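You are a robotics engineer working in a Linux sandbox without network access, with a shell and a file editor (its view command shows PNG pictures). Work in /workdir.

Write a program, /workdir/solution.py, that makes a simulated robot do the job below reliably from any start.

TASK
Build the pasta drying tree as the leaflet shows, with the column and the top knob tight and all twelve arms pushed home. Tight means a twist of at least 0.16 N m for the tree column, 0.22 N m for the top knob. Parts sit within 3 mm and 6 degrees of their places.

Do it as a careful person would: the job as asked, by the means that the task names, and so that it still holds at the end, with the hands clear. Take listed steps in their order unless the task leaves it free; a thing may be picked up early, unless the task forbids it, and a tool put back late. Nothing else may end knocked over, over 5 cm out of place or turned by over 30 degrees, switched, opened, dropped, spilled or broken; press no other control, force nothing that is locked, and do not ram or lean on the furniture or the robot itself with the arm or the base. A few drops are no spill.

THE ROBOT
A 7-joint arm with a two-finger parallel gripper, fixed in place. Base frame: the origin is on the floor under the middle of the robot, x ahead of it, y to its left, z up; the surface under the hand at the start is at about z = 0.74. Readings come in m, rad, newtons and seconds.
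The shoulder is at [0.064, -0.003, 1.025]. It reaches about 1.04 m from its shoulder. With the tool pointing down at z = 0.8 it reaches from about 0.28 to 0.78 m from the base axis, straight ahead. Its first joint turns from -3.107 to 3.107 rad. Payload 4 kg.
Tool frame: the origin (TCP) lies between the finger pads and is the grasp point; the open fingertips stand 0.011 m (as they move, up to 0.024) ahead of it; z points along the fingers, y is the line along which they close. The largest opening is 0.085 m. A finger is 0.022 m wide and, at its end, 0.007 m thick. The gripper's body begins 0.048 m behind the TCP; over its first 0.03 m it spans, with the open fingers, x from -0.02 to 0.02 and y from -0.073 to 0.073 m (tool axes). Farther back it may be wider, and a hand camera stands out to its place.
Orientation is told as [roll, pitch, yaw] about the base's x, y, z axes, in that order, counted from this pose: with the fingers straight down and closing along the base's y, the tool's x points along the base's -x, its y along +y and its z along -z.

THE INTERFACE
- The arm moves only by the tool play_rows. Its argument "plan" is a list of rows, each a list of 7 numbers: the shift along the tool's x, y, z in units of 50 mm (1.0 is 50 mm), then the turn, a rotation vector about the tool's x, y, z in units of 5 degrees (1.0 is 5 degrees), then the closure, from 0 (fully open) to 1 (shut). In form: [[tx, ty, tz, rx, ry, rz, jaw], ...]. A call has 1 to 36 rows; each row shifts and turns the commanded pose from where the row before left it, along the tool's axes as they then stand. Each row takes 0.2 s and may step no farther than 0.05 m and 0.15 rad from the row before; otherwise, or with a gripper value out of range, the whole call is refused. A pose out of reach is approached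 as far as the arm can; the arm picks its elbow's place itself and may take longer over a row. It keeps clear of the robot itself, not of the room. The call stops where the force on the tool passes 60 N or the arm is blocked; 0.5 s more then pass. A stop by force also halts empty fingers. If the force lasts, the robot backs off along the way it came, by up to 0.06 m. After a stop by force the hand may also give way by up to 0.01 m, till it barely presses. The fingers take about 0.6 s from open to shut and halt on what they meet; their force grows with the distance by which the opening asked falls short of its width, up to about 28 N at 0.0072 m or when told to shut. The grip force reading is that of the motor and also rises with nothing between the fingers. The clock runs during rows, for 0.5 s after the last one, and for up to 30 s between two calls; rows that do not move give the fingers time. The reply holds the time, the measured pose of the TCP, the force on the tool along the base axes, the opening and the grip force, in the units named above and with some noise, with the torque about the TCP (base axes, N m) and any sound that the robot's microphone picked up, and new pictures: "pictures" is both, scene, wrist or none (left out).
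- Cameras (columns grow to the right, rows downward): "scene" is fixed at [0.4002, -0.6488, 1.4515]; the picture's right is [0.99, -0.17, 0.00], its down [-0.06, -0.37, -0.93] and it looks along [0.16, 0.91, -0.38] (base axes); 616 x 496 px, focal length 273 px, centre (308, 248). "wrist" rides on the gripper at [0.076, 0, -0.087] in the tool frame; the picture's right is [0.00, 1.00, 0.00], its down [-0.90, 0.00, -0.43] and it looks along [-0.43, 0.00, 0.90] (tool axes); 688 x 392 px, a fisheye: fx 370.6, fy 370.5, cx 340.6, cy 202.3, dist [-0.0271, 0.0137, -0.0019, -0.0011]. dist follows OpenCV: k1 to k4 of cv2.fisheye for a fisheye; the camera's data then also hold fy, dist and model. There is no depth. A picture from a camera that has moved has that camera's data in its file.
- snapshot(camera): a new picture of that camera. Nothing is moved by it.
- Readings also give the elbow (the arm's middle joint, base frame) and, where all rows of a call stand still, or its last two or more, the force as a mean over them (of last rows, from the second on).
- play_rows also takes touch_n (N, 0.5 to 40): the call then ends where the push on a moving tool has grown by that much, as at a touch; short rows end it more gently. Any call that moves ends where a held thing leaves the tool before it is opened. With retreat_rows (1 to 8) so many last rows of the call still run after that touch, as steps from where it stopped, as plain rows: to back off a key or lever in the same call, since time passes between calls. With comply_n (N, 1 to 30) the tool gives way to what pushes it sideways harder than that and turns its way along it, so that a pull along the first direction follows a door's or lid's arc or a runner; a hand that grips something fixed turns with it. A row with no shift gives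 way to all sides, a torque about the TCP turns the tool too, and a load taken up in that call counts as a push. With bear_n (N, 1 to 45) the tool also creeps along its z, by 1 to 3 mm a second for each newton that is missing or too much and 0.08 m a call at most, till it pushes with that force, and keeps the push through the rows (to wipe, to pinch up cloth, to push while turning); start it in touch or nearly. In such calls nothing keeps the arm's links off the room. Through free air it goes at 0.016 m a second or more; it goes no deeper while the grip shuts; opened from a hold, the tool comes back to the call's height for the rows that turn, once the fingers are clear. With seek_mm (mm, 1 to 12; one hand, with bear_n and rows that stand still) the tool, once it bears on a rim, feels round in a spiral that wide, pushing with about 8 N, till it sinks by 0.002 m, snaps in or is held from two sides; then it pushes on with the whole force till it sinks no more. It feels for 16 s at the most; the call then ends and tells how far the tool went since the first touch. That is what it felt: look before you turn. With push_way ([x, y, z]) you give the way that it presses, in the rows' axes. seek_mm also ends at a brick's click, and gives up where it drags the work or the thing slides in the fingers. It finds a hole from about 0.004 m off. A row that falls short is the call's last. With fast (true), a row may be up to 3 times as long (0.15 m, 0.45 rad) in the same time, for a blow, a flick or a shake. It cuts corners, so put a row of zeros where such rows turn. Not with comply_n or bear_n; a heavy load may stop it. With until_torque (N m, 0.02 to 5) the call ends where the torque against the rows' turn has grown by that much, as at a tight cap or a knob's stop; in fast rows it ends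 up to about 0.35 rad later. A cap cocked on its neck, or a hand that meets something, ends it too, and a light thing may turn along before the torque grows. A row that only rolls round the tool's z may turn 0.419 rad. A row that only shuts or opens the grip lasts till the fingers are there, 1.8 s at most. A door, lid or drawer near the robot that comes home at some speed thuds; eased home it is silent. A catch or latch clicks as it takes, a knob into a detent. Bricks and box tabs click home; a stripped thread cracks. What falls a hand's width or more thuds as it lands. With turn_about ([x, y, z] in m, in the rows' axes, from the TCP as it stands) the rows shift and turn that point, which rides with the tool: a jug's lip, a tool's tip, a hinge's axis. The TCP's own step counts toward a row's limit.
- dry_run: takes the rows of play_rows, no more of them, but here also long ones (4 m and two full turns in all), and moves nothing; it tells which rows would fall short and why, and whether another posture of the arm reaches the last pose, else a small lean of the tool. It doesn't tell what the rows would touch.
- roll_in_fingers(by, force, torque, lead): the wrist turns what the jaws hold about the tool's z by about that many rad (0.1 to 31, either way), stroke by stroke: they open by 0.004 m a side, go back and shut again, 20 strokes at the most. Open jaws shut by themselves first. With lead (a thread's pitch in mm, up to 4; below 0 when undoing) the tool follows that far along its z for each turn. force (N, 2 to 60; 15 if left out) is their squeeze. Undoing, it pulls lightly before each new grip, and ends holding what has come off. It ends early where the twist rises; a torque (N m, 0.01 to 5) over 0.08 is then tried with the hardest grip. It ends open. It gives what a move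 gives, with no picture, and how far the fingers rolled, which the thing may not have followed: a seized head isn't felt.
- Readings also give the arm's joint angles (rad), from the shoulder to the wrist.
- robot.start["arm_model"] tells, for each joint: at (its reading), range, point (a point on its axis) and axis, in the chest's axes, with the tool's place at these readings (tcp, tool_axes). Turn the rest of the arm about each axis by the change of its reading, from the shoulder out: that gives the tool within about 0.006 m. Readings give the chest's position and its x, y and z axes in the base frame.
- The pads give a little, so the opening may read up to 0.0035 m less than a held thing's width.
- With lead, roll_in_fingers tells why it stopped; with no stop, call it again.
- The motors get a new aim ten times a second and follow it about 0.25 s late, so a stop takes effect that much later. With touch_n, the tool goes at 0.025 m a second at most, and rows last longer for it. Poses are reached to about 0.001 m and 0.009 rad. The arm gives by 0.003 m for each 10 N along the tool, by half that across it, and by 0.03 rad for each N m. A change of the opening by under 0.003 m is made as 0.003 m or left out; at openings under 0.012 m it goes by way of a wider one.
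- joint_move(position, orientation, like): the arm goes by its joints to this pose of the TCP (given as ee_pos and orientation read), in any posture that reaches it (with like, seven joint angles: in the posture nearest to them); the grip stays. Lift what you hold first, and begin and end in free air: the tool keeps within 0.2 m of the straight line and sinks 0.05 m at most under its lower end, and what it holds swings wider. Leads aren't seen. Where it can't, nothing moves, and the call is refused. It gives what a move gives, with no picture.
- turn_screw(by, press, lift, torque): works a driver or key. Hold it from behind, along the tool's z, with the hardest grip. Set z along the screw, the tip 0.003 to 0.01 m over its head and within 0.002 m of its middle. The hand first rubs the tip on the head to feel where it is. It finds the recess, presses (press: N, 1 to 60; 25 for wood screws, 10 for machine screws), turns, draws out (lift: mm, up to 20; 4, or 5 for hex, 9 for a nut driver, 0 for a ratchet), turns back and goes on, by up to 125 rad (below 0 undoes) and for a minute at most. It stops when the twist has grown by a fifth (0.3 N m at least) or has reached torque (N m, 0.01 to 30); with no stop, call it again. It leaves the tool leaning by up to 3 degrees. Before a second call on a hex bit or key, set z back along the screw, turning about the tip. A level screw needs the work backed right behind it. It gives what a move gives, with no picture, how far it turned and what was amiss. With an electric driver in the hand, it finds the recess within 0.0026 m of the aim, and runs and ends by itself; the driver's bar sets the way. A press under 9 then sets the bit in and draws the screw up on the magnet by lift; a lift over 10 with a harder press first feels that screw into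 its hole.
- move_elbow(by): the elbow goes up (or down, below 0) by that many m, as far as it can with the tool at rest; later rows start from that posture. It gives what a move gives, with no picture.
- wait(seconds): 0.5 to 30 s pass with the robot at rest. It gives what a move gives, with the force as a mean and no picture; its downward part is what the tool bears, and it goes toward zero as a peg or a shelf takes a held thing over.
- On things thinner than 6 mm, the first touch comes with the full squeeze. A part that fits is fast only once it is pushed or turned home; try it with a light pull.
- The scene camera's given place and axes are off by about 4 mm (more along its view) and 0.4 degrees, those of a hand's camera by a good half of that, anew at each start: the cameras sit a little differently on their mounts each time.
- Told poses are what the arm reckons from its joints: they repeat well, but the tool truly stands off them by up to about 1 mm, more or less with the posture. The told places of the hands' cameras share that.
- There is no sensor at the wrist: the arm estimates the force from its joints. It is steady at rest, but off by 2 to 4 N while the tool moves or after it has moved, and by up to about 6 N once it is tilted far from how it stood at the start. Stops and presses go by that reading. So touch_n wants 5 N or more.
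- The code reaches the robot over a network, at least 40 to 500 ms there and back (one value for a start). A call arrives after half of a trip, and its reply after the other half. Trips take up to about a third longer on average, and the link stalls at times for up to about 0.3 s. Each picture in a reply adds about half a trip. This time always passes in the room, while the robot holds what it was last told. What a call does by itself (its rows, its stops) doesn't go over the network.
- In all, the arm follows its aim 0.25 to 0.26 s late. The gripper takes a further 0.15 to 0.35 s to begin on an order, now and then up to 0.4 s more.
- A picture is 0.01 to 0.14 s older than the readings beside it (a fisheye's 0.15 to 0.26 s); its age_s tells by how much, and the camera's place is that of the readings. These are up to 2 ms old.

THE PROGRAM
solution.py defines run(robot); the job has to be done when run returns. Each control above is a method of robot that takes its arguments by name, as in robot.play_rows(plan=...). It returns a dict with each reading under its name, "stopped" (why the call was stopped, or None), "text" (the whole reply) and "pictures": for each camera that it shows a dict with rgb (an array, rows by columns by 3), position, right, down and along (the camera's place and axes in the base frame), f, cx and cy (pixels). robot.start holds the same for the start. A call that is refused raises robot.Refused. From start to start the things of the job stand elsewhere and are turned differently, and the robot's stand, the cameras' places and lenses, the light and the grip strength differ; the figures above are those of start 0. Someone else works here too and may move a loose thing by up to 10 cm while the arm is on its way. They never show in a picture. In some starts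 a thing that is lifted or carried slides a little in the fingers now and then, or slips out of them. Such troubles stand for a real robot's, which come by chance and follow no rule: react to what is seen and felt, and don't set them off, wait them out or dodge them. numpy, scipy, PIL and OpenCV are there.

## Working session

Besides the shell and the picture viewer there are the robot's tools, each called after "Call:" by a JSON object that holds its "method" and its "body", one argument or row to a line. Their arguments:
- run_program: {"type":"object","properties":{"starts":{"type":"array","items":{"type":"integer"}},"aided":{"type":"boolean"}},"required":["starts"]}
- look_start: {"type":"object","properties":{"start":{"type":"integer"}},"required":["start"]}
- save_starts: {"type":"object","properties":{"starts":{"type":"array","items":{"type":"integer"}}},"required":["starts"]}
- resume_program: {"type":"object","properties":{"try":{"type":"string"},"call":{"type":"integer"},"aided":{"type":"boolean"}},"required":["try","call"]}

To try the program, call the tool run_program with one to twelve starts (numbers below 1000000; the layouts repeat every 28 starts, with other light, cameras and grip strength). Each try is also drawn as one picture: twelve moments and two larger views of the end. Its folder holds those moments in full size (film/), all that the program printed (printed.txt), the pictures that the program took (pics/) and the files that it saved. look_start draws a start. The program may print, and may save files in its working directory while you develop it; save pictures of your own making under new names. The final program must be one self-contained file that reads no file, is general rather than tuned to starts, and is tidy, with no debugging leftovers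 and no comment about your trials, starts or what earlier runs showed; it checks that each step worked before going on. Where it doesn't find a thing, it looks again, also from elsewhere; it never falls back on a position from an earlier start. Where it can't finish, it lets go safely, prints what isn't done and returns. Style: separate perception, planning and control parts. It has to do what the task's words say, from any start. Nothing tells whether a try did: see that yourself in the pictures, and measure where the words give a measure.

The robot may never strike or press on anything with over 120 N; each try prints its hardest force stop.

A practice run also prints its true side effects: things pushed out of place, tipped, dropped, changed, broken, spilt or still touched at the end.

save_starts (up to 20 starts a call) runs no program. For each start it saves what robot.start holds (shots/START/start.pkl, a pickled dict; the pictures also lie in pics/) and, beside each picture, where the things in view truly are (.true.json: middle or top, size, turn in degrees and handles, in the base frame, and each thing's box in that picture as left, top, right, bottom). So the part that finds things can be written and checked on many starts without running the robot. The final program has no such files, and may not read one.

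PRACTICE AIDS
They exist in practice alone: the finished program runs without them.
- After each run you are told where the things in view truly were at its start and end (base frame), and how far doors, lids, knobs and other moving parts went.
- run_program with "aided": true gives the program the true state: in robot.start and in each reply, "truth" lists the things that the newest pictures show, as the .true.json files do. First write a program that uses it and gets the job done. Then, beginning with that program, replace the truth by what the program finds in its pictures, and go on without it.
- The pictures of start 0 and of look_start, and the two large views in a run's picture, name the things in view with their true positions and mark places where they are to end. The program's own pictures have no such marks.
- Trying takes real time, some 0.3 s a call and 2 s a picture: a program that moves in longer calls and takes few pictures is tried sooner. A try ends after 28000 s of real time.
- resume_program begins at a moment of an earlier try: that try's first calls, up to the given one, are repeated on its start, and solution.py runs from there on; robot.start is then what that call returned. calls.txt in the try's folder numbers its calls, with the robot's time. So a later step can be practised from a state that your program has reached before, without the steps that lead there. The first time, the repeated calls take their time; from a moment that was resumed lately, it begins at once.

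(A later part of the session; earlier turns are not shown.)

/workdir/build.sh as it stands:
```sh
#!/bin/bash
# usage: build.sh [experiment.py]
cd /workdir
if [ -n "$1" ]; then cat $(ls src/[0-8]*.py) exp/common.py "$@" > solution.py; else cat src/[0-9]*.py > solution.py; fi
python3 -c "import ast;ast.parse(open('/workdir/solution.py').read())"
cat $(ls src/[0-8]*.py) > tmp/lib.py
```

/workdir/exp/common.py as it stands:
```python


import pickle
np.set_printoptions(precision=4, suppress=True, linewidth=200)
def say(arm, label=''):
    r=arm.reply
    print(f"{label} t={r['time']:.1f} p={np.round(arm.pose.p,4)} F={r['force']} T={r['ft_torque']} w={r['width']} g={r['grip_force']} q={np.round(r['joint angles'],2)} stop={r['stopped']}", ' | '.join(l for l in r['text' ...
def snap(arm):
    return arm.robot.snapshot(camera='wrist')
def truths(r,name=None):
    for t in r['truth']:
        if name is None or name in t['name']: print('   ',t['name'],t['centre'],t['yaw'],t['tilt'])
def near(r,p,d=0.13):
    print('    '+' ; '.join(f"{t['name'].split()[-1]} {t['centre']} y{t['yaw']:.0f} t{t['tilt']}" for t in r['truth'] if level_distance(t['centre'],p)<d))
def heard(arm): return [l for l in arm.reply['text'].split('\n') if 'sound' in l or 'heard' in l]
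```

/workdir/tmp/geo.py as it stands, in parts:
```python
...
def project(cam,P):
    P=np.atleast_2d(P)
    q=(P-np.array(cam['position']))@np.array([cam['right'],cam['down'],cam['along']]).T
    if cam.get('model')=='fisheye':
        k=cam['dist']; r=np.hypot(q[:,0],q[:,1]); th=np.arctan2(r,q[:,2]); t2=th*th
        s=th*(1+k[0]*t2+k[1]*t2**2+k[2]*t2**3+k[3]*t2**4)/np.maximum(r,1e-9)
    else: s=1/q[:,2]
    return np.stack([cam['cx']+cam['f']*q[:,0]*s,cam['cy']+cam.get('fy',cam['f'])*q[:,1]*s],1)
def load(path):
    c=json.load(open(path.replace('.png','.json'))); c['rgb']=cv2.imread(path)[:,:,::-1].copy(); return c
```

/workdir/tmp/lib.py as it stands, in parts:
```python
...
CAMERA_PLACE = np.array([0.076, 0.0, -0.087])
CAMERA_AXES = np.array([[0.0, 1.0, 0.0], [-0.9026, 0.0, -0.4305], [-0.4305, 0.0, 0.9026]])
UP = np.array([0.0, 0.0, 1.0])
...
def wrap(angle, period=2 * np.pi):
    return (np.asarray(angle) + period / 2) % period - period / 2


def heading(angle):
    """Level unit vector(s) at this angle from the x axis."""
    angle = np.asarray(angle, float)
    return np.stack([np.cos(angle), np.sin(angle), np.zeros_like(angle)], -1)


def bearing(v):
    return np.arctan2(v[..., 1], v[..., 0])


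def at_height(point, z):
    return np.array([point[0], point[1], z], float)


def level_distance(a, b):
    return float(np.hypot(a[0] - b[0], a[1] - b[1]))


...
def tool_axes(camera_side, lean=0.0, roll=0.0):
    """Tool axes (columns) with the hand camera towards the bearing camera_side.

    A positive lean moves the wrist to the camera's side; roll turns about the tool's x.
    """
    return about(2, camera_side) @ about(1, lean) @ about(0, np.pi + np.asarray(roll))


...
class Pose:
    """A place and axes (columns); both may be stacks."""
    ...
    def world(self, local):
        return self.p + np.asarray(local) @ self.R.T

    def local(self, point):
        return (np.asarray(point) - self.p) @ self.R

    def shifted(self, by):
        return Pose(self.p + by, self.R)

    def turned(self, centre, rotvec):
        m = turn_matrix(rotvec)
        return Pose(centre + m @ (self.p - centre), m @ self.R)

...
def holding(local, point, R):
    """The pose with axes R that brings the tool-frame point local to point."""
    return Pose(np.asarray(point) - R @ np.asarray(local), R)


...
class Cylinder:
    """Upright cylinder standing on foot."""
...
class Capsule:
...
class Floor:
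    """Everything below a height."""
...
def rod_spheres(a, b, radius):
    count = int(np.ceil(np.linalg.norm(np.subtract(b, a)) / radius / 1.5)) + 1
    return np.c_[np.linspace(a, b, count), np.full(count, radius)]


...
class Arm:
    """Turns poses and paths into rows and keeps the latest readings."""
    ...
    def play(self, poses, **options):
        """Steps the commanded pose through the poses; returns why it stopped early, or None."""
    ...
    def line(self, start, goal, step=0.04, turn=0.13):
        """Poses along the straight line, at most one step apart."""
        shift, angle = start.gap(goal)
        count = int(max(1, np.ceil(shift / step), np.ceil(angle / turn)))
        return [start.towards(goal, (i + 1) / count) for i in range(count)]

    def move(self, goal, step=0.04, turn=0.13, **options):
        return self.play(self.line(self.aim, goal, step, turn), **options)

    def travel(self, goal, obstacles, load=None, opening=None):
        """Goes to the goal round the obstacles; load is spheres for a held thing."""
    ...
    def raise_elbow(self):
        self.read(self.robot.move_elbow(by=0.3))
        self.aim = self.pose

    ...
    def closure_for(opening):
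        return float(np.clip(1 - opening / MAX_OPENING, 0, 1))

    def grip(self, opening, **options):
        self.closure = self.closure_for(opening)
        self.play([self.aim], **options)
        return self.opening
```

Call:
{"method": "resume_program", "body": {
  "try": "024_start0",
  "call": 193,
  "aided": true
}}

```text
start 0: the program ran to its end; ended at 583 s after 18 calls; force stops 0; side effects: sk finial is still touched; picture: runs/025_start0/film.png
truly, at the start (base frame, m): marble base middle [0.437, 0.291, 0.759], turned -39.0 degrees; arm hub middle [0.112, 0.498, 0.754], turned 165.0 degrees; tree spacer middle [0.328, 0.202, 0.75], turned -157.0 degrees; drying arm middle [0.196, 0.773, 0.746], turned 34.0 degrees; drying arm middle [0.04, 0.619, 0.746], turned 134.0 degrees; drying arm middle [0.247, 0.595, 0.762], turned 52.0 degrees; drying arm middle [0.364, 0.478, 0.746], turned -126.0 degrees; arm hub middle [0.081, 0.689, 0.754], turned 69.0 degrees; tree spacer middle [0.805, -0.027, 0.75], turned 43.0 degrees; drying arm middle [0.435, 0.631, 0.746], turned 144.0 degrees; drying arm middle [0.349, 0.516, 0.762], turned 52.0 degrees; drying arm middle [0.59, 0.312, 0.746], turned -111.0 degrees; drying arm middle [0.792, 0.03, 0.746], turned 48.0 degrees; arm hub middle [0.243, 0.311, 0.754], turned -175.0 degrees; tree spacer middle [0.596, -0.042, 0.75], turned 105.0 degrees; drying arm middle [0.698, 0.174, 0.762], turned 46.0 degrees
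truly, at the end (base frame, m): marble base middle [0.437, 0.291, 0.759], turned -39.0 degrees; arm hub middle [0.436, 0.291, 0.946], turned 135.0 degrees; drying arm middle [0.196, 0.773, 0.746], turned 34.0 degrees; drying arm middle [0.04, 0.619, 0.746], turned 134.0 degrees; drying arm middle [0.247, 0.595, 0.762], turned 52.0 degrees; drying arm middle [0.364, 0.478, 0.746], turned -126.0 degrees; arm hub middle [0.437, 0.291, 0.994], turned 73.0 degrees; tree spacer middle [0.437, 0.291, 1.018], turned 109.0 degrees; drying arm middle [0.435, 0.631, 0.746], turned 144.0 degrees; drying arm middle [0.349, 0.516, 0.762], turned 52.0 degrees; drying arm middle [0.59, 0.312, 0.746], turned -111.0 degrees; drying arm middle [0.792, 0.03, 0.746], turned 48.0 degrees; arm hub middle [0.437, 0.29, 0.898], turned 170.0 degrees; drying arm middle [0.698, 0.174, 0.762], turned 46.0 degrees; drying arm middle [0.728, 0.145, 0.762], turned 46.0 degrees; drying arm middle [0.581, 0.037, 0.746], turned 35.0 degrees
grip t=559.2 p=[0.6708 0.0017 0.7667] F=[0.6, 0.6, 0.3] T=[-0.21, 0.1, 0.07] w=0.0328 g=27.5 q=[ 0.32  1.07  0.69  1.2  -0.67  1.09 -0.64] stop=None 
over t=570.3 p=[0.4361 0.2901 1.0962] F=[2.4, 0.1, -0.6] T=[-0.01, 0.3, 0.01] w=0.0328 g=27.2 q=[ 0.52  0.4  -0.22  1.2   0.09  1.55  2.73] stop=None 
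(0, 0) [0.4384 0.2908 1.0411] [3.6 0.3 0.6]
(0, 2) [0.4355 0.2928 1.0436] [1.2 1.6 0.9]
(2, 0) [0.439  0.2909 1.0352] [0.5 1.2 2.9]
 t=582.6 p=[0.4387 0.2911 1.0619] F=[0.5, 1.2, 2.9] T=[-0.29, 0.04, 0.2] w=0.0328 g=27.9 q=[ 0.51  0.42 -0.23  1.28  0.09  1.45  2.72] stop=stopped in row 9: the force on the tool changed by as much as was asked; the commanded pose now lies on the row's line, as far along as the tool got stopped in row 9: the force on the tool changed by as much as was asked; the commanded pose now lies on the row's line, as far along as the tool got
```

```bash
cd /workdir && tail -1 runs/025*/calls.txt; cat > exp/e15.py <<'EOF'
def run(robot):
    arm=Arm(robot); arm.closure=1.0
    rod=np.array([0.4370,0.2906,0.764])
    side=bearing(arm.pose.R[:,0]); c=arm.pose.p.copy()
    for k in range(9):
        z=arm.pose.p[2]
        arm.aim=arm.pose
        poses=[Pose(at_height(c,z),tool_axes(side))]+[Pose(at_height(c,z),tool_axes(side-0.4*i)) for i in range(1,14)]
        arm.play(poses,until_torque=0.3,bear_n=4)
        say(arm,f'turn{k}'); print(heard(arm)); near(robot.snapshot(camera='scene'),rod,0.05)
        stop=arm.reply['stopped']
        arm.aim=arm.pose; z=arm.pose.p[2]
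        arm.grip(0.05)
        if stop: break
        arm.play([Pose(at_height(c,z),tool_axes(side-0.4*i)) for i in range(12,-1,-1)])
        arm.grip(0)
    snap(arm)
EOF
./build.sh exp/e15.py
```

```text
211 582.8 s snapshot
```

Call:
{"method": "resume_program", "body": {
  "try": "025_start0",
  "call": 211,
  "aided": true
}}

```text
start 0: the program ran to its end; ended at 588 s after 4 calls; force stops 0; side effects: none; picture: runs/026_start0/film.png
truly, at the start (base frame, m): marble base middle [0.437, 0.291, 0.759], turned -39.0 degrees; arm hub middle [0.112, 0.498, 0.754], turned 165.0 degrees; tree spacer middle [0.328, 0.202, 0.75], turned -157.0 degrees; drying arm middle [0.196, 0.773, 0.746], turned 34.0 degrees; drying arm middle [0.04, 0.619, 0.746], turned 134.0 degrees; drying arm middle [0.247, 0.595, 0.762], turned 52.0 degrees; drying arm middle [0.364, 0.478, 0.746], turned -126.0 degrees; arm hub middle [0.081, 0.689, 0.754], turned 69.0 degrees; tree spacer middle [0.805, -0.027, 0.75], turned 43.0 degrees; drying arm middle [0.435, 0.631, 0.746], turned 144.0 degrees; drying arm middle [0.349, 0.516, 0.762], turned 52.0 degrees; drying arm middle [0.59, 0.312, 0.746], turned -111.0 degrees; drying arm middle [0.792, 0.03, 0.746], turned 48.0 degrees; arm hub middle [0.243, 0.311, 0.754], turned -175.0 degrees; tree spacer middle [0.596, -0.042, 0.75], turned 105.0 degrees; drying arm middle [0.698, 0.174, 0.762], turned 46.0 degrees
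truly, at the end (base frame, m): marble base middle [0.437, 0.291, 0.759], turned -39.0 degrees; arm hub middle [0.436, 0.291, 0.946], turned 135.0 degrees; drying arm middle [0.196, 0.773, 0.746], turned 34.0 degrees; drying arm middle [0.04, 0.619, 0.746], turned 134.0 degrees; drying arm middle [0.247, 0.595, 0.762], turned 52.0 degrees; drying arm middle [0.364, 0.478, 0.746], turned -126.0 degrees; arm hub middle [0.437, 0.291, 0.994], turned 73.0 degrees; tree spacer middle [0.437, 0.291, 1.018], turned 109.0 degrees; drying arm middle [0.435, 0.631, 0.746], turned 144.0 degrees; drying arm middle [0.349, 0.516, 0.762], turned 52.0 degrees; drying arm middle [0.59, 0.312, 0.746], turned -111.0 degrees; drying arm middle [0.792, 0.03, 0.746], turned 48.0 degrees; arm hub middle [0.437, 0.29, 0.898], turned 170.0 degrees; drying arm middle [0.698, 0.174, 0.762], turned 46.0 degrees; drying arm middle [0.728, 0.145, 0.762], turned 46.0 degrees; drying arm middle [0.581, 0.037, 0.746], turned 35.0 degrees
turn0 t=585.6 p=[0.4386 0.2904 1.0618] F=[1.2, 0.3, -0.5] T=[-0.12, 0.28, 0.2] w=0.0328 g=27.9 q=[ 0.57  0.41 -0.13  1.3   0.05  1.44  2.17] stop=stopped in row 3: the torque grew by the amount asked; the commanded pose is now the measured one stopped in row 3: the torque grew by the amount asked; the commanded pose is now the measured one
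[]
    base [0.437, 0.291, 0.759] y-39 t0 ; hub [0.436, 0.291, 0.946] y135 t0 ; hub [0.437, 0.291, 0.994] y73 t0 ; spacer [0.437, 0.291, 1.018] y109 t0 ; hub [0.437, 0.29, 0.898] y170 t0
```

```bash
cd /workdir && cat > exp/e15.py <<'EOF'
def run(robot):
    arm=Arm(robot); arm.closure=1.0
    rod=np.array([0.4370,0.2906,0.764])
    side=bearing(arm.pose.R[:,0]); c=arm.pose.p.copy()
    for held in (0,1):
      for rate,lim,bear in ((0.1,0.15,None),(0.2,0.15,None),(0.2,0.3,None),(0.4,0.15,None),(0.4,0.3,None),(0.4,0.3,3)):
        if bear and not held: continue
        z=arm.pose.p[2]; arm.grip(0.05)
        arm.play(arm.line(arm.aim,Pose(at_height(c,z),tool_axes(side)),turn=0.14))
        if held: arm.grip(0)
        poses=[arm.aim.turned(arm.aim.p,[0,0,-rate*i]) for i in range(1,int(2.4/rate)+1)]
        arm.play(poses,until_torque=lim,**(dict(bear_n=bear) if bear else {}))
        print(held,rate,lim,bear,f"turned {wrap(side-bearing(arm.pose.R[:,0])):.2f} z {arm.pose.p[2]:.4f}",arm.force,(arm.reply['stopped'] or '')[:50],heard(arm))
    near(robot.snapshot(camera='scene'),rod,0.05)
EOF
./build.sh exp/e15.py
```

```text
(no output)
```

Call:
{"method": "resume_program", "body": {
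  "try": "025_start0",
  "call": 211,
  "aided": true
}}

```text
start 0: the program ran to its end; ended at 683 s after 40 calls; force stops 0; side effects: sk finial is still touched; picture: runs/027_start0/film.png
truly, at the start (base frame, m): marble base middle [0.437, 0.291, 0.759], turned -39.0 degrees; arm hub middle [0.112, 0.498, 0.754], turned 165.0 degrees; tree spacer middle [0.328, 0.202, 0.75], turned -157.0 degrees; drying arm middle [0.196, 0.773, 0.746], turned 34.0 degrees; drying arm middle [0.04, 0.619, 0.746], turned 134.0 degrees; drying arm middle [0.247, 0.595, 0.762], turned 52.0 degrees; drying arm middle [0.364, 0.478, 0.746], turned -126.0 degrees; arm hub middle [0.081, 0.689, 0.754], turned 69.0 degrees; tree spacer middle [0.805, -0.027, 0.75], turned 43.0 degrees; drying arm middle [0.435, 0.631, 0.746], turned 144.0 degrees; drying arm middle [0.349, 0.516, 0.762], turned 52.0 degrees; drying arm middle [0.59, 0.312, 0.746], turned -111.0 degrees; drying arm middle [0.792, 0.03, 0.746], turned 48.0 degrees; arm hub middle [0.243, 0.311, 0.754], turned -175.0 degrees; tree spacer middle [0.596, -0.042, 0.75], turned 105.0 degrees; drying arm middle [0.698, 0.174, 0.762], turned 46.0 degrees
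truly, at the end (base frame, m): marble base middle [0.437, 0.291, 0.759], turned -39.0 degrees; arm hub middle [0.436, 0.291, 0.946], turned 135.0 degrees; drying arm middle [0.196, 0.773, 0.746], turned 34.0 degrees; drying arm middle [0.04, 0.619, 0.746], turned 134.0 degrees; drying arm middle [0.247, 0.595, 0.762], turned 52.0 degrees; drying arm middle [0.364, 0.478, 0.746], turned -126.0 degrees; arm hub middle [0.437, 0.291, 0.994], turned 73.0 degrees; tree spacer middle [0.437, 0.291, 1.018], turned 108.0 degrees; drying arm middle [0.435, 0.631, 0.746], turned 144.0 degrees; drying arm middle [0.349, 0.516, 0.762], turned 52.0 degrees; drying arm middle [0.59, 0.312, 0.746], turned -111.0 degrees; drying arm middle [0.792, 0.03, 0.746], turned 48.0 degrees; arm hub middle [0.437, 0.291, 0.898], turned 170.0 degrees; drying arm middle [0.698, 0.174, 0.762], turned 46.0 degrees; drying arm middle [0.728, 0.145, 0.762], turned 46.0 degrees; drying arm middle [0.581, 0.037, 0.746], turned 35.0 degrees
0 0.1 0.15 None turned 2.30 z 1.0619 [1.5 1.6 0.1]  []
0 0.2 0.15 None turned 2.20 z 1.0620 [2.1 0.  0.5]  []
0 0.2 0.3 None turned 2.21 z 1.0616 [2.4 0.6 1.6]  []
0 0.4 0.15 None turned 2.00 z 1.0621 [-0.2  2.   1.6]  []
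0 0.4 0.3 None turned 2.01 z 1.0619 [ 1.5  0.1 -0.5]  []
1 0.1 0.15 None turned 0.67 z 1.0621 [1.  0.8 1. ] stopped in row 8: the torque grew by the amount as []
1 0.2 0.15 None turned 2.20 z 1.0616 [-0.5 -1.9  1.1]  []
1 0.2 0.3 None turned 2.20 z 1.0617 [-0.2 -2.9  0. ]  []
1 0.4 0.15 None turned 2.00 z 1.0620 [ 1.2 -0.3 -0.5]  []
1 0.4 0.3 None turned 2.00 z 1.0618 [ 0.7 -2.8  0.9]  []
1 0.4 0.3 3 turned 2.00 z 1.0613 [ 0.7 -1.7  3.4]  []
    base [0.437, 0.291, 0.759] y-39 t0 ; hub [0.436, 0.291, 0.946] y135 t0 ; hub [0.437, 0.291, 0.994] y73 t0 ; spacer [0.437, 0.291, 1.018] y108 t0 ; hub [0.437, 0.291, 0.898] y170 t0
```

```bash
cd /workdir && cat > exp/e15.py <<'EOF'
def run(robot):
    arm=Arm(robot); arm.closure=1.0
    rod=np.array([0.4370,0.2906,0.764])
    side=bearing(arm.pose.R[:,0]); c=arm.pose.p.copy(); total=0; hard=0
    for k in range(14):
        q0=arm.reply['joint angles'][6]
        poses=[arm.aim.turned(arm.aim.p,[0,0,-0.4*i]) for i in range(1,14)]
        arm.play(poses,until_torque=0.35,bear_n=3)
        turned=(side-bearing(arm.pose.R[:,0])+0.2)%(2*np.pi)-0.2; total+=turned
        print(k,f"t {arm.reply['time']} turned {turned:.2f} total {total:.1f}",arm.pose.p,arm.force,np.round(arm.reply['joint angles'],1),(arm.reply['stopped'] or '')[:50],heard(arm))
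        hard=hard+1 if arm.reply['stopped'] and turned<1 else 0
        arm.aim=arm.pose; z=arm.pose.p[2]
        arm.grip(0.05)
        if hard or k%3==0: near(robot.snapshot(camera='scene'),rod,0.05)
        if hard>=2: break
        n=int(turned/0.4)+1
        arm.play([Pose(at_height(c,z),tool_axes(side-turned*i/n)) for i in range(n-1,-1,-1)])
        arm.grip(0)
    snap(arm)
EOF
./build.sh exp/e15.py
```

```text
(no output)
```

Call:
{"method": "resume_program", "body": {
  "try": "025_start0",
  "call": 211,
  "aided": true
}}

```text
start 0: the program crashed; ended at 719 s after 34 calls; force stops 0; side effects: none; picture: runs/028_start0/film.png
truly, at the start (base frame, m): marble base middle [0.437, 0.291, 0.759], turned -39.0 degrees; arm hub middle [0.112, 0.498, 0.754], turned 165.0 degrees; tree spacer middle [0.328, 0.202, 0.75], turned -157.0 degrees; drying arm middle [0.196, 0.773, 0.746], turned 34.0 degrees; drying arm middle [0.04, 0.619, 0.746], turned 134.0 degrees; drying arm middle [0.247, 0.595, 0.762], turned 52.0 degrees; drying arm middle [0.364, 0.478, 0.746], turned -126.0 degrees; arm hub middle [0.081, 0.689, 0.754], turned 69.0 degrees; tree spacer middle [0.805, -0.027, 0.75], turned 43.0 degrees; drying arm middle [0.435, 0.631, 0.746], turned 144.0 degrees; drying arm middle [0.349, 0.516, 0.762], turned 52.0 degrees; drying arm middle [0.59, 0.312, 0.746], turned -111.0 degrees; drying arm middle [0.792, 0.03, 0.746], turned 48.0 degrees; arm hub middle [0.243, 0.311, 0.754], turned -175.0 degrees; tree spacer middle [0.596, -0.042, 0.75], turned 105.0 degrees; drying arm middle [0.698, 0.174, 0.762], turned 46.0 degrees
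truly, at the end (base frame, m): marble base middle [0.441, 0.287, 0.759], turned -45.0 degrees; arm hub middle [0.44, 0.286, 0.946], turned 130.0 degrees; drying arm middle [0.196, 0.773, 0.746], turned 34.0 degrees; drying arm middle [0.04, 0.619, 0.746], turned 134.0 degrees; drying arm middle [0.247, 0.595, 0.762], turned 52.0 degrees; drying arm middle [0.364, 0.478, 0.746], turned -126.0 degrees; arm hub middle [0.44, 0.286, 0.994], turned 68.0 degrees; tree spacer middle [0.441, 0.286, 1.018], turned 104.0 degrees; drying arm middle [0.435, 0.631, 0.746], turned 144.0 degrees; drying arm middle [0.349, 0.516, 0.762], turned 52.0 degrees; drying arm middle [0.59, 0.312, 0.746], turned -111.0 degrees; drying arm middle [0.792, 0.03, 0.746], turned 48.0 degrees; arm hub middle [0.441, 0.286, 0.898], turned 165.0 degrees; drying arm middle [0.698, 0.174, 0.762], turned 46.0 degrees; drying arm middle [0.728, 0.145, 0.762], turned 46.0 degrees; drying arm middle [0.581, 0.037, 0.746], turned 35.0 degrees
0 t 591.5 turned 5.20 total 5.2 [0.4383 0.2911 1.0609] [1.  1.5 3.4] [ 1.1  0.5  0.7  1.3 -0.3  1.5 -2.1]  []
    base [0.437, 0.291, 0.759] y-39 t0 ; hub [0.436, 0.291, 0.946] y135 t0 ; hub [0.437, 0.291, 0.994] y73 t0 ; spacer [0.437, 0.291, 1.018] y109 t0 ; hub [0.437, 0.29, 0.898] y170 t0
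1 t 612.9 turned 5.20 total 10.4 [0.4385 0.2916 1.0583] [-1.9  2.7  3.6] [ 0.7  0.4  0.1  1.3 -0.   1.4 -2.4]  []
2 t 629.8 turned 5.20 total 15.6 [0.4383 0.2912 1.057 ] [1.6 5.  3.1] [ 0.7  0.4  0.   1.3 -0.   1.4 -2.4]  []
3 t 648.2 turned 5.20 total 20.8 [0.4386 0.2915 1.0545] [-0.7  4.6  1.4] [ 0.6  0.4 -0.   1.3  0.   1.4 -2.4]  []
    base [0.437, 0.291, 0.759] y-39 t0 ; hub [0.437, 0.291, 0.946] y135 t0 ; hub [0.437, 0.291, 0.994] y73 t0 ; spacer [0.437, 0.291, 1.018] y109 t0 ; hub [0.437, 0.29, 0.898] y170 t0
4 t 669.4 turned 5.21 total 26.0 [0.439  0.2919 1.0521] [0.7 4.9 4.9] [ 0.7  0.4  0.   1.3  0.   1.4 -2.4]  []
5 t 687.2 turned 5.20 total 31.2 [0.4387 0.2905 1.0497] [-0.9  5.4  1.9] [ 0.7  0.4  0.   1.3 -0.   1.4 -2.4]  []
6 t 704.5 turned 5.20 total 36.4 [0.4395 0.2913 1.0479] [1.9 4.1 3.3] [ 0.6  0.4 -0.   1.3  0.   1.4 -2.4]  []
    base [0.438, 0.291, 0.759] y-40 t0 ; hub [0.437, 0.291, 0.946] y134 t0 ; hub [0.438, 0.291, 0.994] y73 t0 ; spacer [0.438, 0.291, 1.018] y109 t0 ; hub [0.438, 0.291, 0.898] y170 t0
7 t 717.5 turned 1.56 total 38.0 [0.4411 0.2877 1.0458] [2.6 1.2 1. ] [ 0.1  0.6 -0.9  1.3  0.4  1.5  0.9] stopped in row 5: the torque grew by the amount as []
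Traceback (most recent call last):
  File "solution.py", line 490, in run
    arm.play([Pose(at_height(c,z),tool_axes(side-turned*i/n)) for i in range(n-1,-1,-1)])
    ~~~~~~~~^^^^^^^^^^^^^^^^^^^^^^^^^^^^^^^^^^^^^^^^^^^^^^^^^^^^^^^^^^^^^^^^^^^^^^^^^^^^^
  File "solution.py", line 392, in play
    reply = self.read(self.robot.play_rows(plan=rows, **options))
                      ~~~~~~~~~~~~~~~~~~~~^^^^^^^^^^^^^^^^^^^^^^
Refused: row 1 steps farther than a row can; nothing moved
```

```bash
cd /workdir && tail -1 runs/028*/calls.txt; cat > exp/e16.py <<'EOF'
def run(robot):
    arm=Arm(robot); arm.closure=arm.closure_for(0.05)
    rod=np.array([0.4405,0.2862,0.764])
    obst=[Floor(0.745),Cylinder(rod,0.02,0.31),Cylinder(rod,0.03,0.26)]
    arm.move(arm.aim.shifted(0.07*UP)); snap(arm); arm.raise_elbow()
    d=np.array([0.59,0.312,0.746]); a=np.radians(69)
    R=tool_axes(a)
    g=d+0.025*heading(a)+0.020*UP
    arm.travel(Pose(g+0.06*UP,R),obst,opening=0.035)
    arm.move(Pose(g,R)); arm.grip(0); tip=arm.pose.local(d-0.08*heading(a)); print(tip)
    arm.move(Pose(g+0.1*UP,R))
    a=np.radians(-22); R=tool_axes(a)
    c=at_height(rod,0.994)
    arm.travel(holding(tip,c+0.05*heading(a),R),obst,load=rod_spheres(tip,tip+[0.16,0,0],0.006)); say(arm,'front')
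    def go(s,pic=False):
        arm.play(arm.line(arm.aim,holding(tip,c+s*1e-3*heading(a),R),0.002)+[holding(tip,c+s*1e-3*heading(a),R)]*3)
        t=arm.pose.world(tip)-c
        print(f"s={s:.0f} tip {t@heading(a)*1e3:.1f} {t@heading(a+np.pi/2)*1e3:.1f} {t[2]*1e3:.1f} F {arm.force@heading(a):.1f} {arm.force@heading(a+np.pi/2):.1f} {arm.force[2]:.1f}", heard(arm))
        if pic:
            r=robot.snapshot(camera='scene'); r['truth']=[t for t in r['truth'] if t['centre'][2]>0.98 and 'spacer' not in t['name'] or 'base' in t['name']]; near(r,rod)
    go(32,True); go(26); go(22); go(18,True); go(16); go(14); go(12,True); go(10); go(8); go(6,True); go(10); go(12); go(14); go(16,True); go(20,True)
EOF
./build.sh exp/e16.py
```

```text
244 718.8 s play_rows
```

Call:
{"method": "resume_program", "body": {
  "try": "028_start0",
  "call": 244,
  "aided": true
}}

```text
start 0: the program ran to its end; ended at 766 s after 29 calls; force stops 0; side effects: sk arm6 is still touched; picture: runs/029_start0/film.png
truly, at the start (base frame, m): marble base middle [0.437, 0.291, 0.759], turned -39.0 degrees; arm hub middle [0.112, 0.498, 0.754], turned 165.0 degrees; tree spacer middle [0.328, 0.202, 0.75], turned -157.0 degrees; drying arm middle [0.196, 0.773, 0.746], turned 34.0 degrees; drying arm middle [0.04, 0.619, 0.746], turned 134.0 degrees; drying arm middle [0.247, 0.595, 0.762], turned 52.0 degrees; drying arm middle [0.364, 0.478, 0.746], turned -126.0 degrees; arm hub middle [0.081, 0.689, 0.754], turned 69.0 degrees; tree spacer middle [0.805, -0.027, 0.75], turned 43.0 degrees; drying arm middle [0.435, 0.631, 0.746], turned 144.0 degrees; drying arm middle [0.349, 0.516, 0.762], turned 52.0 degrees; drying arm middle [0.59, 0.312, 0.746],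 turned -111.0 degrees; drying arm middle [0.792, 0.03, 0.746], turned 48.0 degrees; arm hub middle [0.243, 0.311, 0.754], turned -175.0 degrees; tree spacer middle [0.596, -0.042, 0.75], turned 105.0 degrees; drying arm middle [0.698, 0.174, 0.762], turned 46.0 degrees
truly, at the end (base frame, m): marble base middle [0.441, 0.287, 0.759], turned -45.0 degrees; arm hub middle [0.44, 0.286, 0.946], turned 130.0 degrees; drying arm middle [0.196, 0.773, 0.746], turned 34.0 degrees; drying arm middle [0.04, 0.619, 0.746], turned 134.0 degrees; drying arm middle [0.247, 0.595, 0.762], turned 52.0 degrees; drying arm middle [0.364, 0.478, 0.746], turned -126.0 degrees; arm hub middle [0.44, 0.286, 0.994], turned 68.0 degrees; tree spacer middle [0.441, 0.286, 1.018], turned 104.0 degrees; drying arm middle [0.435, 0.631, 0.746], turned 144.0 degrees; drying arm middle [0.349, 0.516, 0.762], turned 52.0 degrees; drying arm middle [0.532, 0.249, 0.994], turned 158.0 degrees; drying arm middle [0.792, 0.03, 0.746], turned 48.0 degrees; arm hub middle [0.441, 0.286, 0.898], turned 165.0 degrees; tree spacer middle [0.441, 0.286, 0.97], turned 147.0 degrees; drying arm middle [0.698, 0.174, 0.762], turned 46.0 degrees; drying arm middle [0.728, 0.145, 0.762], turned 46.0 degrees
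[-0.1045  0.0001  0.02  ]
front t=735.1 p=[0.5842 0.2285 1.0139] F=[3.2, 0.0, 1.4] T=[-0.1, 0.4, 0.15] w=0.0115 g=27.2 q=[ 0.34  0.67 -0.14  1.01  0.09  1.47 -0.85] stop=None 
s=32 tip 32.2 -0.1 -0.3 F 3.0 0.9 -0.2 []
    base [0.441, 0.287, 0.759] y-45 t0 ; hub [0.44, 0.286, 0.994] y68 t0 ; arm [0.544, 0.244, 0.994] y158 t129
s=26 tip 25.9 0.5 -0.2 F 0.2 1.2 2.1 []
s=22 tip 22.3 0.6 -0.2 F 1.8 1.5 1.0 []
s=18 tip 18.2 0.3 -0.4 F 1.8 0.7 1.0 []
    base [0.441, 0.287, 0.759] y-45 t0 ; hub [0.441, 0.286, 0.994] y68 t0 ; arm [0.531, 0.25, 0.994] y158 t129
s=16 tip 16.3 0.1 -0.6 F 1.8 1.1 0.4 []
s=14 tip 13.7 0.3 -0.7 F 1.9 0.8 -0.6 []
s=12 tip 12.8 0.2 -0.7 F 2.0 1.0 -0.6 []
    base [0.441, 0.287, 0.759] y-45 t0 ; hub [0.44, 0.286, 0.994] y68 t0 ; arm [0.526, 0.252, 0.993] y158 t129
s=10 tip 10.5 0.1 -0.3 F 1.8 1.8 0.0 []
s=8 tip 9.8 -0.0 -0.7 F 3.2 1.6 0.5 []
s=6 tip 9.5 -0.1 -0.5 F 6.4 2.0 0.3 []
    base [0.441, 0.287, 0.759] y-45 t0 ; hub [0.44, 0.286, 0.994] y68 t0 ; arm [0.523, 0.253, 0.994] y158 t129
s=10 tip 9.8 0.4 -0.4 F 2.3 0.5 0.3 []
s=12 tip 11.9 -0.2 -0.5 F 0.5 1.4 0.2 []
s=14 tip 13.7 -0.2 -0.2 F -0.7 0.7 0.9 []
s=16 tip 16.0 0.4 -0.4 F 0.1 -0.3 0.2 []
    base [0.441, 0.287, 0.759] y-45 t0 ; hub [0.44, 0.286, 0.994] y68 t0 ; arm [0.529, 0.251, 0.994] y158 t129
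s=20 tip 19.4 -0.1 -0.1 F -1.8 1.1 1.1 []
    base [0.441, 0.287, 0.759] y-45 t0 ; hub [0.44, 0.286, 0.994] y68 t0 ; arm [0.532, 0.249, 0.994] y158 t130
```

```bash
cd /workdir && tail -30 runs/029*/calls.txt | tr '\n' ';'; cat > exp/e17.py <<'EOF'
def run(robot):
    arm=Arm(robot); arm.closure=1
    rod=np.array([0.4405,0.2862,0.764]); tip=np.array([-0.1045,0,0.02])
    a=np.radians(-22); R=tool_axes(a)
    c=at_height(rod,0.994)
    def see():
        r=robot.snapshot(camera='scene'); print([(t['name'],t['centre'],t['yaw'],t['tilt'],t['foot_top_z']) for t in r['truth'] if level_distance(t['centre'],rod)<0.13 and (t['centre'][2]>0.98 and 'spacer' not in t['name'] or 'base' in t['name'])])
    def go(s,pic=False):
        arm.play(arm.line(arm.aim,holding(tip,c+s*1e-3*heading(a),R),0.002)+[holding(tip,c+s*1e-3*heading(a),R)]*3)
        t=arm.pose.world(tip)-c
        print(f"s={s:.0f} tip {t@heading(a)*1e3:.1f} {t@heading(a+np.pi/2)*1e3:.1f} {t[2]*1e3:.1f} F {arm.force@heading(a):.1f} {arm.force@heading(a+np.pi/2):.1f} {arm.force[2]:.1f}", heard(arm))
        if pic: see()
    go(10); go(6); go(3,True); go(0,True); go(6); go(9,True)
    arm.grip(0.03); print(heard(arm)); see(); robot.wait(seconds=10); see()
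    arm.move(arm.aim.shifted(0.05*UP)); see()
    obst=[Floor(0.76),Cylinder(rod,0.03,0.31),Capsule(c,c+0.17*heading(a),0.006)]
    b=a-np.pi/2; R=tool_axes(b,0.9)
    arm.travel(holding(CAMERA_PLACE,c+0.19*heading(b)+0.0*UP+0.03*heading(a),R),obst,opening=0.085); snap(arm)
EOF
./build.sh exp/e17.py
```

```text
244 718.8 s play_rows;245 720.2 s play_rows;246 720.4 s snapshot;247 722.2 s move_elbow;248 726.2 s play_rows;249 727.4 s play_rows;250 728.9 s play_rows;251 730.3 s play_rows;252 735.1 s play_rows;253 738.4 s play_rows;254 738.7 s snapshot;255 740.7 s play_rows;256 742.5 s play_rows;257 744.3 s play_rows;258 744.5 s snapshot;259 746.4 s play_rows;260 748.1 s play_rows;261 749.9 s play_rows;262 750.2 s snapshot;263 751.9 s play_rows;264 753.7 s play_rows;265 755.6 s play_rows;266 755.9 s snapshot;267 758.0 s play_rows;268 759.6 s play_rows;269 761.3 s play_rows;270 763.1 s play_rows;271 763.4 s snapshot;272 765.3 s play_rows;273 765.6 s snapshot;
```

Call:
{"method": "resume_program", "body": {
  "try": "029_start0",
  "call": 273,
  "aided": true
}}

```text
start 0: the program ran to its end; ended at 798 s after 17 calls; force stops 0; side effects: none; picture: runs/030_start0/film.png
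truly, at the start (base frame, m): marble base middle [0.437, 0.291, 0.759], turned -39.0 degrees; arm hub middle [0.112, 0.498, 0.754], turned 165.0 degrees; tree spacer middle [0.328, 0.202, 0.75], turned -157.0 degrees; drying arm middle [0.196, 0.773, 0.746], turned 34.0 degrees; drying arm middle [0.04, 0.619, 0.746], turned 134.0 degrees; drying arm middle [0.247, 0.595, 0.762], turned 52.0 degrees; drying arm middle [0.364, 0.478, 0.746], turned -126.0 degrees; arm hub middle [0.081, 0.689, 0.754], turned 69.0 degrees; tree spacer middle [0.805, -0.027, 0.75], turned 43.0 degrees; drying arm middle [0.435, 0.631, 0.746], turned 144.0 degrees; drying arm middle [0.349, 0.516, 0.762], turned 52.0 degrees; drying arm middle [0.59, 0.312, 0.746], turned -111.0 degrees; drying arm middle [0.792, 0.03, 0.746], turned 48.0 degrees; arm hub middle [0.243, 0.311, 0.754], turned -175.0 degrees; tree spacer middle [0.596, -0.042, 0.75], turned 105.0 degrees; drying arm middle [0.698, 0.174, 0.762], turned 46.0 degrees
truly, at the end (base frame, m): marble base middle [0.441, 0.287, 0.759], turned -45.0 degrees; arm hub middle [0.44, 0.286, 0.946], turned 130.0 degrees; tree spacer middle [0.44, 0.286, 0.922], turned -144.0 degrees; drying arm middle [0.196, 0.773, 0.746], turned 34.0 degrees; drying arm middle [0.04, 0.619, 0.746], turned 134.0 degrees; drying arm middle [0.247, 0.595, 0.762], turned 52.0 degrees; drying arm middle [0.364, 0.478, 0.746], turned -126.0 degrees; arm hub middle [0.44, 0.286, 0.994], turned 68.0 degrees; tree spacer middle [0.441, 0.286, 1.018], turned 104.0 degrees; drying arm middle [0.435, 0.631, 0.746], turned 144.0 degrees; drying arm middle [0.349, 0.516, 0.762], turned 52.0 degrees; drying arm middle [0.523, 0.253, 0.989], turned 158.0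 degrees; drying arm middle [0.792, 0.03, 0.746], turned 48.0 degrees; arm hub middle [0.441, 0.286, 0.898], turned 165.0 degrees; tree spacer middle [0.44, 0.286, 0.97], turned 147.0 degrees; drying arm middle [0.698, 0.174, 0.762], turned 46.0 degrees
s=10 tip 10.0 0.9 -0.4 F 1.8 0.5 0.4 []
s=6 tip 9.5 0.0 -0.6 F 7.1 1.5 0.8 []
s=3 tip 7.6 -0.1 -0.1 F 7.7 0.6 0.7 []
[('marble base', [0.441, 0.287, 0.76], -45.0, 0, [0.74, 0.78]), ('arm hub', [0.438, 0.287, 0.995], 68.0, 1, [0.98, 1.009]), ('drying arm', [0.521, 0.253, 0.995], 158.0, 130, [0.986, 1.003])]
s=0 tip 4.7 -0.5 1.0 F 8.3 0.5 1.4 []
[('marble base', [0.44, 0.287, 0.761], -45.0, 1, [0.739, 0.782]), ('arm hub', [0.435, 0.288, 0.995], 68.0, 1, [0.981, 1.01]), ('drying arm', [0.518, 0.254, 0.996], 158.0, 130, [0.987, 1.004])]
s=6 tip 9.4 -0.2 -0.8 F 5.7 1.9 0.3 []
s=9 tip 9.7 0.3 -0.4 F 1.1 0.3 -0.8 []
[('marble base', [0.441, 0.287, 0.759], -45.0, 0, [0.74, 0.778]), ('arm hub', [0.44, 0.286, 0.994], 68.0, 0, [0.98, 1.008]), ('drying arm', [0.523, 0.253, 0.994], 158.0, 130, [0.985, 1.003])]
[]
[('marble base', [0.441, 0.287, 0.759], -45.0, 0, [0.74, 0.778]), ('arm hub', [0.44, 0.286, 0.994], 68.0, 0, [0.98, 1.008]), ('drying arm', [0.523, 0.253, 0.989], 158.0, 135, [0.976, 1.003])]
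[('marble base', [0.441, 0.287, 0.759], -45.0, 0, [0.74, 0.778]), ('arm hub', [0.44, 0.286, 0.994], 68.0, 0, [0.98, 1.008]), ('drying arm', [0.523, 0.253, 0.989], 158.0, 135, [0.976, 1.003])]
[('marble base', [0.441, 0.287, 0.759], -45.0, 0, [0.74, 0.778]), ('arm hub', [0.44, 0.286, 0.994], 68.0, 0, [0.98, 1.008]), ('drying arm', [0.523, 0.253, 0.989], 158.0, 135, [0.976, 1.003])]
```

```bash
cd /workdir && cat > exp/e18.py <<'EOF'
def run(robot):
    arm=Arm(robot); arm.closure=1
    rod=np.array([0.4405,0.2862,0.764]); tip=np.array([-0.1045,0,0.02])
    obst=[Floor(0.76),Cylinder(rod,0.03,0.31)]
    a=np.radians(-22); R=tool_axes(a)
    arm.move(holding(tip,at_height(rod,0.994)+0.045*heading(a),R))
    a=np.radians(-15); R=tool_axes(a); c=at_height(rod,0.898)
    arm.move(holding(tip,c+0.045*heading(a),R))
    def see():
        r=robot.snapshot(camera='scene'); print('   ',[(t['centre'],t['yaw'],t['tilt']) for t in r['truth'] if level_distance(t['centre'],rod)<0.13 and (0.88<t['centre'][2]<0.91 or 'base' in t['name'])])
    def go(s,pic=False,step=0.002):
        arm.play(arm.line(arm.aim,holding(tip,c+s*1e-3*heading(a),R),step)+[holding(tip,c+s*1e-3*heading(a),R)]*3)
        t=arm.pose.world(tip)-c
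        print(f"s={s:.0f} tip {t@heading(a)*1e3:.1f} {t@heading(a+np.pi/2)*1e3:.1f} {t[2]*1e3:.1f} F {arm.force@heading(a):.1f} {arm.force@heading(a+np.pi/2):.1f} {arm.force[2]:.1f}", heard(arm))
        if pic: see()
    go(32); go(20); go(10,True); go(2,True); go(10); go(16,True)
    for s0,s1,step in ((22,2,0.01),(24,0,0.024),(26,-4,0.04)):
        go(s0); go(s1,True,step); go(10); go(16,True)
EOF
./build.sh exp/e18.py
```

```text
(no output)
```

Call:
{"method": "resume_program", "body": {
  "try": "029_start0",
  "call": 273,
  "aided": true
}}

```text
start 0: the program ran to its end; ended at 813 s after 29 calls; force stops 0; side effects: sk arm6 is still touched; picture: runs/031_start0/film.png
truly, at the start (base frame, m): marble base middle [0.437, 0.291, 0.759], turned -39.0 degrees; arm hub middle [0.112, 0.498, 0.754], turned 165.0 degrees; tree spacer middle [0.328, 0.202, 0.75], turned -157.0 degrees; drying arm middle [0.196, 0.773, 0.746], turned 34.0 degrees; drying arm middle [0.04, 0.619, 0.746], turned 134.0 degrees; drying arm middle [0.247, 0.595, 0.762], turned 52.0 degrees; drying arm middle [0.364, 0.478, 0.746], turned -126.0 degrees; arm hub middle [0.081, 0.689, 0.754], turned 69.0 degrees; tree spacer middle [0.805, -0.027, 0.75], turned 43.0 degrees; drying arm middle [0.435, 0.631, 0.746], turned 144.0 degrees; drying arm middle [0.349, 0.516, 0.762], turned 52.0 degrees; drying arm middle [0.59, 0.312, 0.746], turned -111.0 degrees; drying arm middle [0.792, 0.03, 0.746], turned 48.0 degrees; arm hub middle [0.243, 0.311, 0.754], turned -175.0 degrees; tree spacer middle [0.596, -0.042, 0.75], turned 105.0 degrees; drying arm middle [0.698, 0.174, 0.762], turned 46.0 degrees
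truly, at the end (base frame, m): marble base middle [0.44, 0.286, 0.759], turned -45.0 degrees; arm hub middle [0.44, 0.286, 0.946], turned 129.0 degrees; drying arm middle [0.196, 0.773, 0.746], turned 34.0 degrees; drying arm middle [0.04, 0.619, 0.746], turned 134.0 degrees; drying arm middle [0.247, 0.595, 0.762], turned 52.0 degrees; drying arm middle [0.364, 0.478, 0.746], turned -126.0 degrees; arm hub middle [0.44, 0.286, 0.994], turned 68.0 degrees; tree spacer middle [0.44, 0.286, 1.018], turned 104.0 degrees; drying arm middle [0.435, 0.631, 0.746], turned 144.0 degrees; drying arm middle [0.349, 0.516, 0.762], turned 52.0 degrees; drying arm middle [0.533, 0.261, 0.898], turned 165.0 degrees; drying arm middle [0.792, 0.03, 0.746], turned 48.0 degrees; arm hub middle [0.44, 0.286, 0.898], turned 165.0 degrees; drying arm middle [0.698, 0.174, 0.762], turned 46.0 degrees; drying arm middle [0.728, 0.145, 0.762], turned 46.0 degrees; drying arm middle [0.581, 0.037, 0.746], turned 35.0 degrees
s=32 tip 32.2 -0.4 -0.2 F 2.0 1.1 -0.8 []
s=20 tip 20.2 -0.4 0.2 F 2.6 0.3 -0.3 []
s=10 tip 10.5 -0.5 -0.5 F 1.4 1.1 -0.9 []
    [([0.441, 0.287, 0.759], -45.0, 0), ([0.527, 0.263, 0.898], 165.0, 130), ([0.441, 0.286, 0.898], 165.0, 0)]
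s=2 tip 8.4 -0.7 0.1 F 10.0 2.1 0.6 []
    [([0.441, 0.286, 0.76], -45.0, 0), ([0.525, 0.263, 0.899], 165.0, 130), ([0.439, 0.286, 0.899], 165.0, 1)]
s=10 tip 10.2 -0.3 -0.4 F 1.2 0.7 1.3 []
s=16 tip 16.1 0.1 0.3 F -2.2 1.1 -0.2 []
    [([0.441, 0.286, 0.759], -45.0, 0), ([0.533, 0.262, 0.898], 165.0, 130), ([0.441, 0.286, 0.898], 165.0, 0)]
s=22 tip 21.9 -0.3 0.1 F -0.8 0.1 -0.3 []
s=2 tip 7.7 -0.8 0.6 F 11.0 1.0 -0.6 []
    [([0.44, 0.286, 0.76], -45.0, 1), ([0.524, 0.263, 0.9], 165.0, 131), ([0.438, 0.286, 0.899], 165.0, 1)]
s=10 tip 10.1 0.1 -0.5 F 0.7 -1.2 -0.1 []
s=16 tip 15.9 -0.0 -0.2 F 0.0 -0.9 0.0 []
    [([0.441, 0.286, 0.759], -45.0, 0), ([0.532, 0.262, 0.898], 165.0, 131), ([0.441, 0.286, 0.898], 165.0, 0)]
s=24 tip 23.8 0.0 -0.2 F 1.1 1.4 -0.5 []
s=0 tip 6.5 -0.4 1.2 F 11.1 2.2 0.8 []
    [([0.44, 0.286, 0.761], -45.0, 1), ([0.523, 0.263, 0.9], 165.0, 131), ([0.437, 0.287, 0.9], 165.0, 1)]
s=10 tip 10.1 -0.7 -0.3 F 1.6 0.2 0.1 []
s=16 tip 16.3 0.1 0.1 F -0.8 -0.8 0.8 []
    [([0.441, 0.286, 0.759], -45.0, 0), ([0.533, 0.262, 0.898], 165.0, 131), ([0.44, 0.286, 0.898], 165.0, 0)]
s=26 tip 25.8 -0.1 -0.1 F -0.0 0.4 0.0 []
s=-4 tip 3.2 -0.6 1.3 F 12.0 -0.2 2.6 []
    [([0.44, 0.286, 0.762], -45.0, 2), ([0.52, 0.264, 0.901], 165.0, 133), ([0.434, 0.287, 0.901], 165.0, 2)]
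s=10 tip 9.8 -0.1 -1.6 F 0.0 -0.8 0.2 []
s=16 tip 16.6 -0.0 -0.6 F 0.9 0.2 0.6 []
    [([0.44, 0.286, 0.759], -45.0, 0), ([0.533, 0.261, 0.898], 165.0, 133), ([0.44, 0.286, 0.898], 165.0, 0)]
```

```bash
cd /workdir && python3 -c "
import cv2,numpy as np
out=[]
for f,(u,v) in (('020_start0/pics/150',(362,248)),('020_start0/pics/152',(362,248)),('020_start0/pics/158',(362,248)),('017_start0/pics/117',(346,270))):
    im=cv2.imread(f'runs/{f}_wrist.png')[v-40:v+40,u-40:u+40].astype(np.float32)
    im=cv2.GaussianBlur(im,(0,0),0.8)
    out.append(cv2.resize(np.clip(im*6,0,255).astype(np.uint8),None,fx=6,fy=6,interpolation=cv2.INTER_CUBIC))
cv2.imwrite('tmp/a.png',np.hstack(out))
"
```

```text
(no output)
```

View /workdir/tmp/a.png

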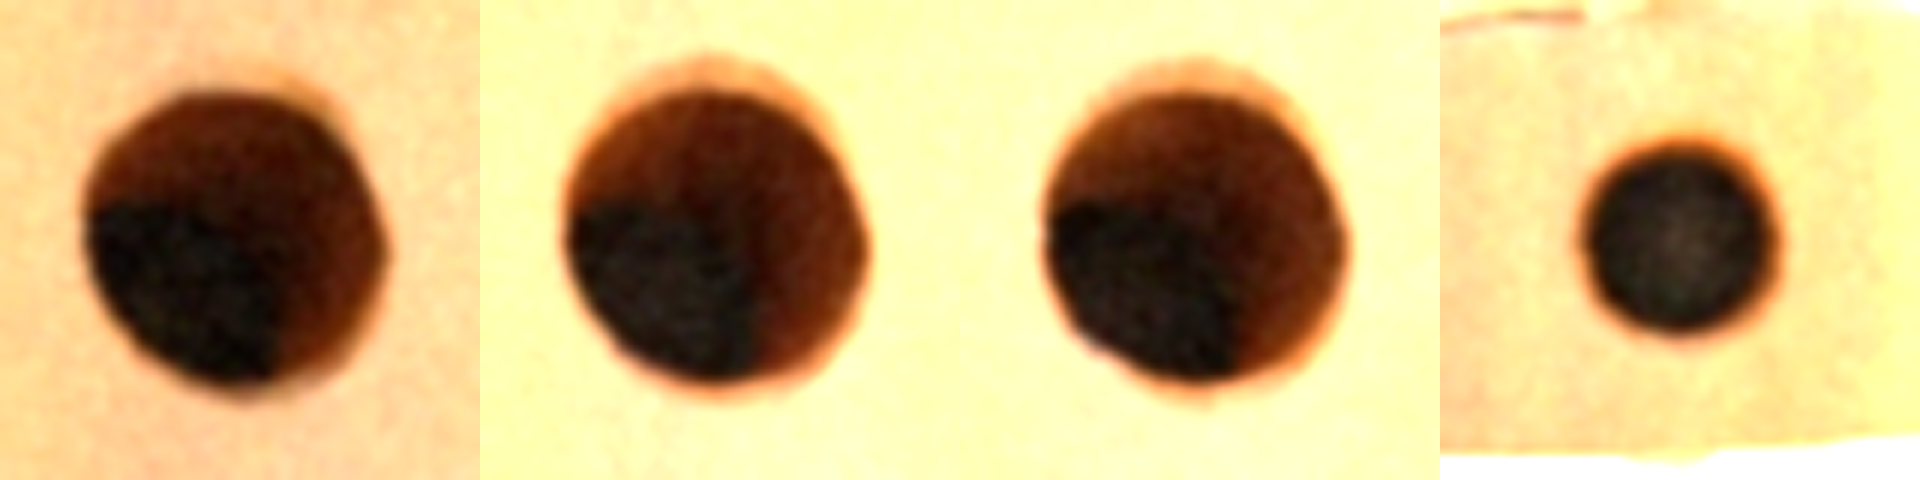

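```bash
cd /workdir && python3 -c "
import sys; sys.path.insert(0,'tmp')
from geo import *
from lib import *
c=load('runs/020_start0/pics/152_wrist.png')
R=tool_axes(np.radians(175),0.75); g=Pose(np.array([0.1065,0.4989,0.7684]),R)
c['position']=g.world(CAMERA_PLACE); c['right'],c['down'],c['along']=CAMERA_AXES@R.T
ctr=np.array([0.112,0.498,0.754]); d=heading(np.radians(165)); s=np.cross(UP,d)
t=np.linspace(0,6.283,100)[:,None]
for dep in (0.027,0.012,0.010,0.008,0.006):
    uv=project(c,ctr+dep*d+0.0066*(np.cos(t)*s+np.sin(t)*UP)); print(dep,uv.min(0).round(1),uv.max(0).round(1))
"
```

```text
0.027 [332.  216.7] [381. 265.]
0.012 [324.4 232.7] [367.4 275.1]
0.01 [323.5 234.5] [365.9 276.3]
0.008 [322.7 236.3] [364.4 277.4]
0.006 [321.9 238. ] [362.9 278.5]
```

```bash
cd /workdir && tail -1 runs/031*/calls.txt; cat > exp/e19.py <<'EOF'
def run(robot):
    arm=Arm(robot); arm.closure=1
    rod=np.array([0.4402,0.2860,0.764]); tip=np.array([-0.1045,0,0.02])
    a=np.radians(-15); R=tool_axes(a); c=at_height(rod,0.898)
    obst=[Floor(0.745),Cylinder(rod,0.03,0.31),Capsule(c,c+0.17*heading(a),0.006)]
    def see():
        r=robot.snapshot(camera='scene'); print('   ',[(t['centre'],t['yaw'],t['tilt']) for t in r['truth'] if level_distance(t['centre'],rod)<0.13 and (0.87<t['centre'][2]<0.91 or 'base' in t['name'])])
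    def go(s,pic=False,step=0.002):
        arm.play(arm.line(arm.aim,holding(tip,c+s*1e-3*heading(a),R),step)+[holding(tip,c+s*1e-3*heading(a),R)]*3)
        t=arm.pose.world(tip)-c
        print(f"s={s:.0f} tip {t@heading(a)*1e3:.1f} {t@heading(a+np.pi/2)*1e3:.1f} {t[2]*1e3:.1f} F {arm.force@heading(a):.1f} {arm.force@heading(a+np.pi/2):.1f} {arm.force[2]:.1f}", heard(arm))
        if pic: see()
    go(3); robot.wait(seconds=3); print(heard(arm)); arm.grip(0.03); see(); arm.move(arm.aim.shifted(0.05*UP)); see()
    d=np.array([0.435,0.631,0.746]); a=np.radians(144)
    R=tool_axes(a)
    g=d+0.025*heading(a)+0.020*UP
    arm.travel(Pose(g+0.06*UP,R),obst,opening=0.035)
    arm.move(Pose(g,R)); arm.grip(0); tip=arm.pose.local(d-0.08*heading(a)); print(tip)
    arm.move(Pose(g+0.1*UP,R))
    a=np.radians(75); R=tool_axes(a)
    arm.travel(holding(tip,c+0.05*heading(a),R),obst,load=rod_spheres(tip,tip+[0.16,0,0],0.006))
    go(32); go(20); go(10,True); go(2,True); go(10); go(16,True); go(2); go(9); arm.grip(0.03); see()
EOF
./build.sh exp/e19.py
```

```text
302 813.2 s snapshot
```

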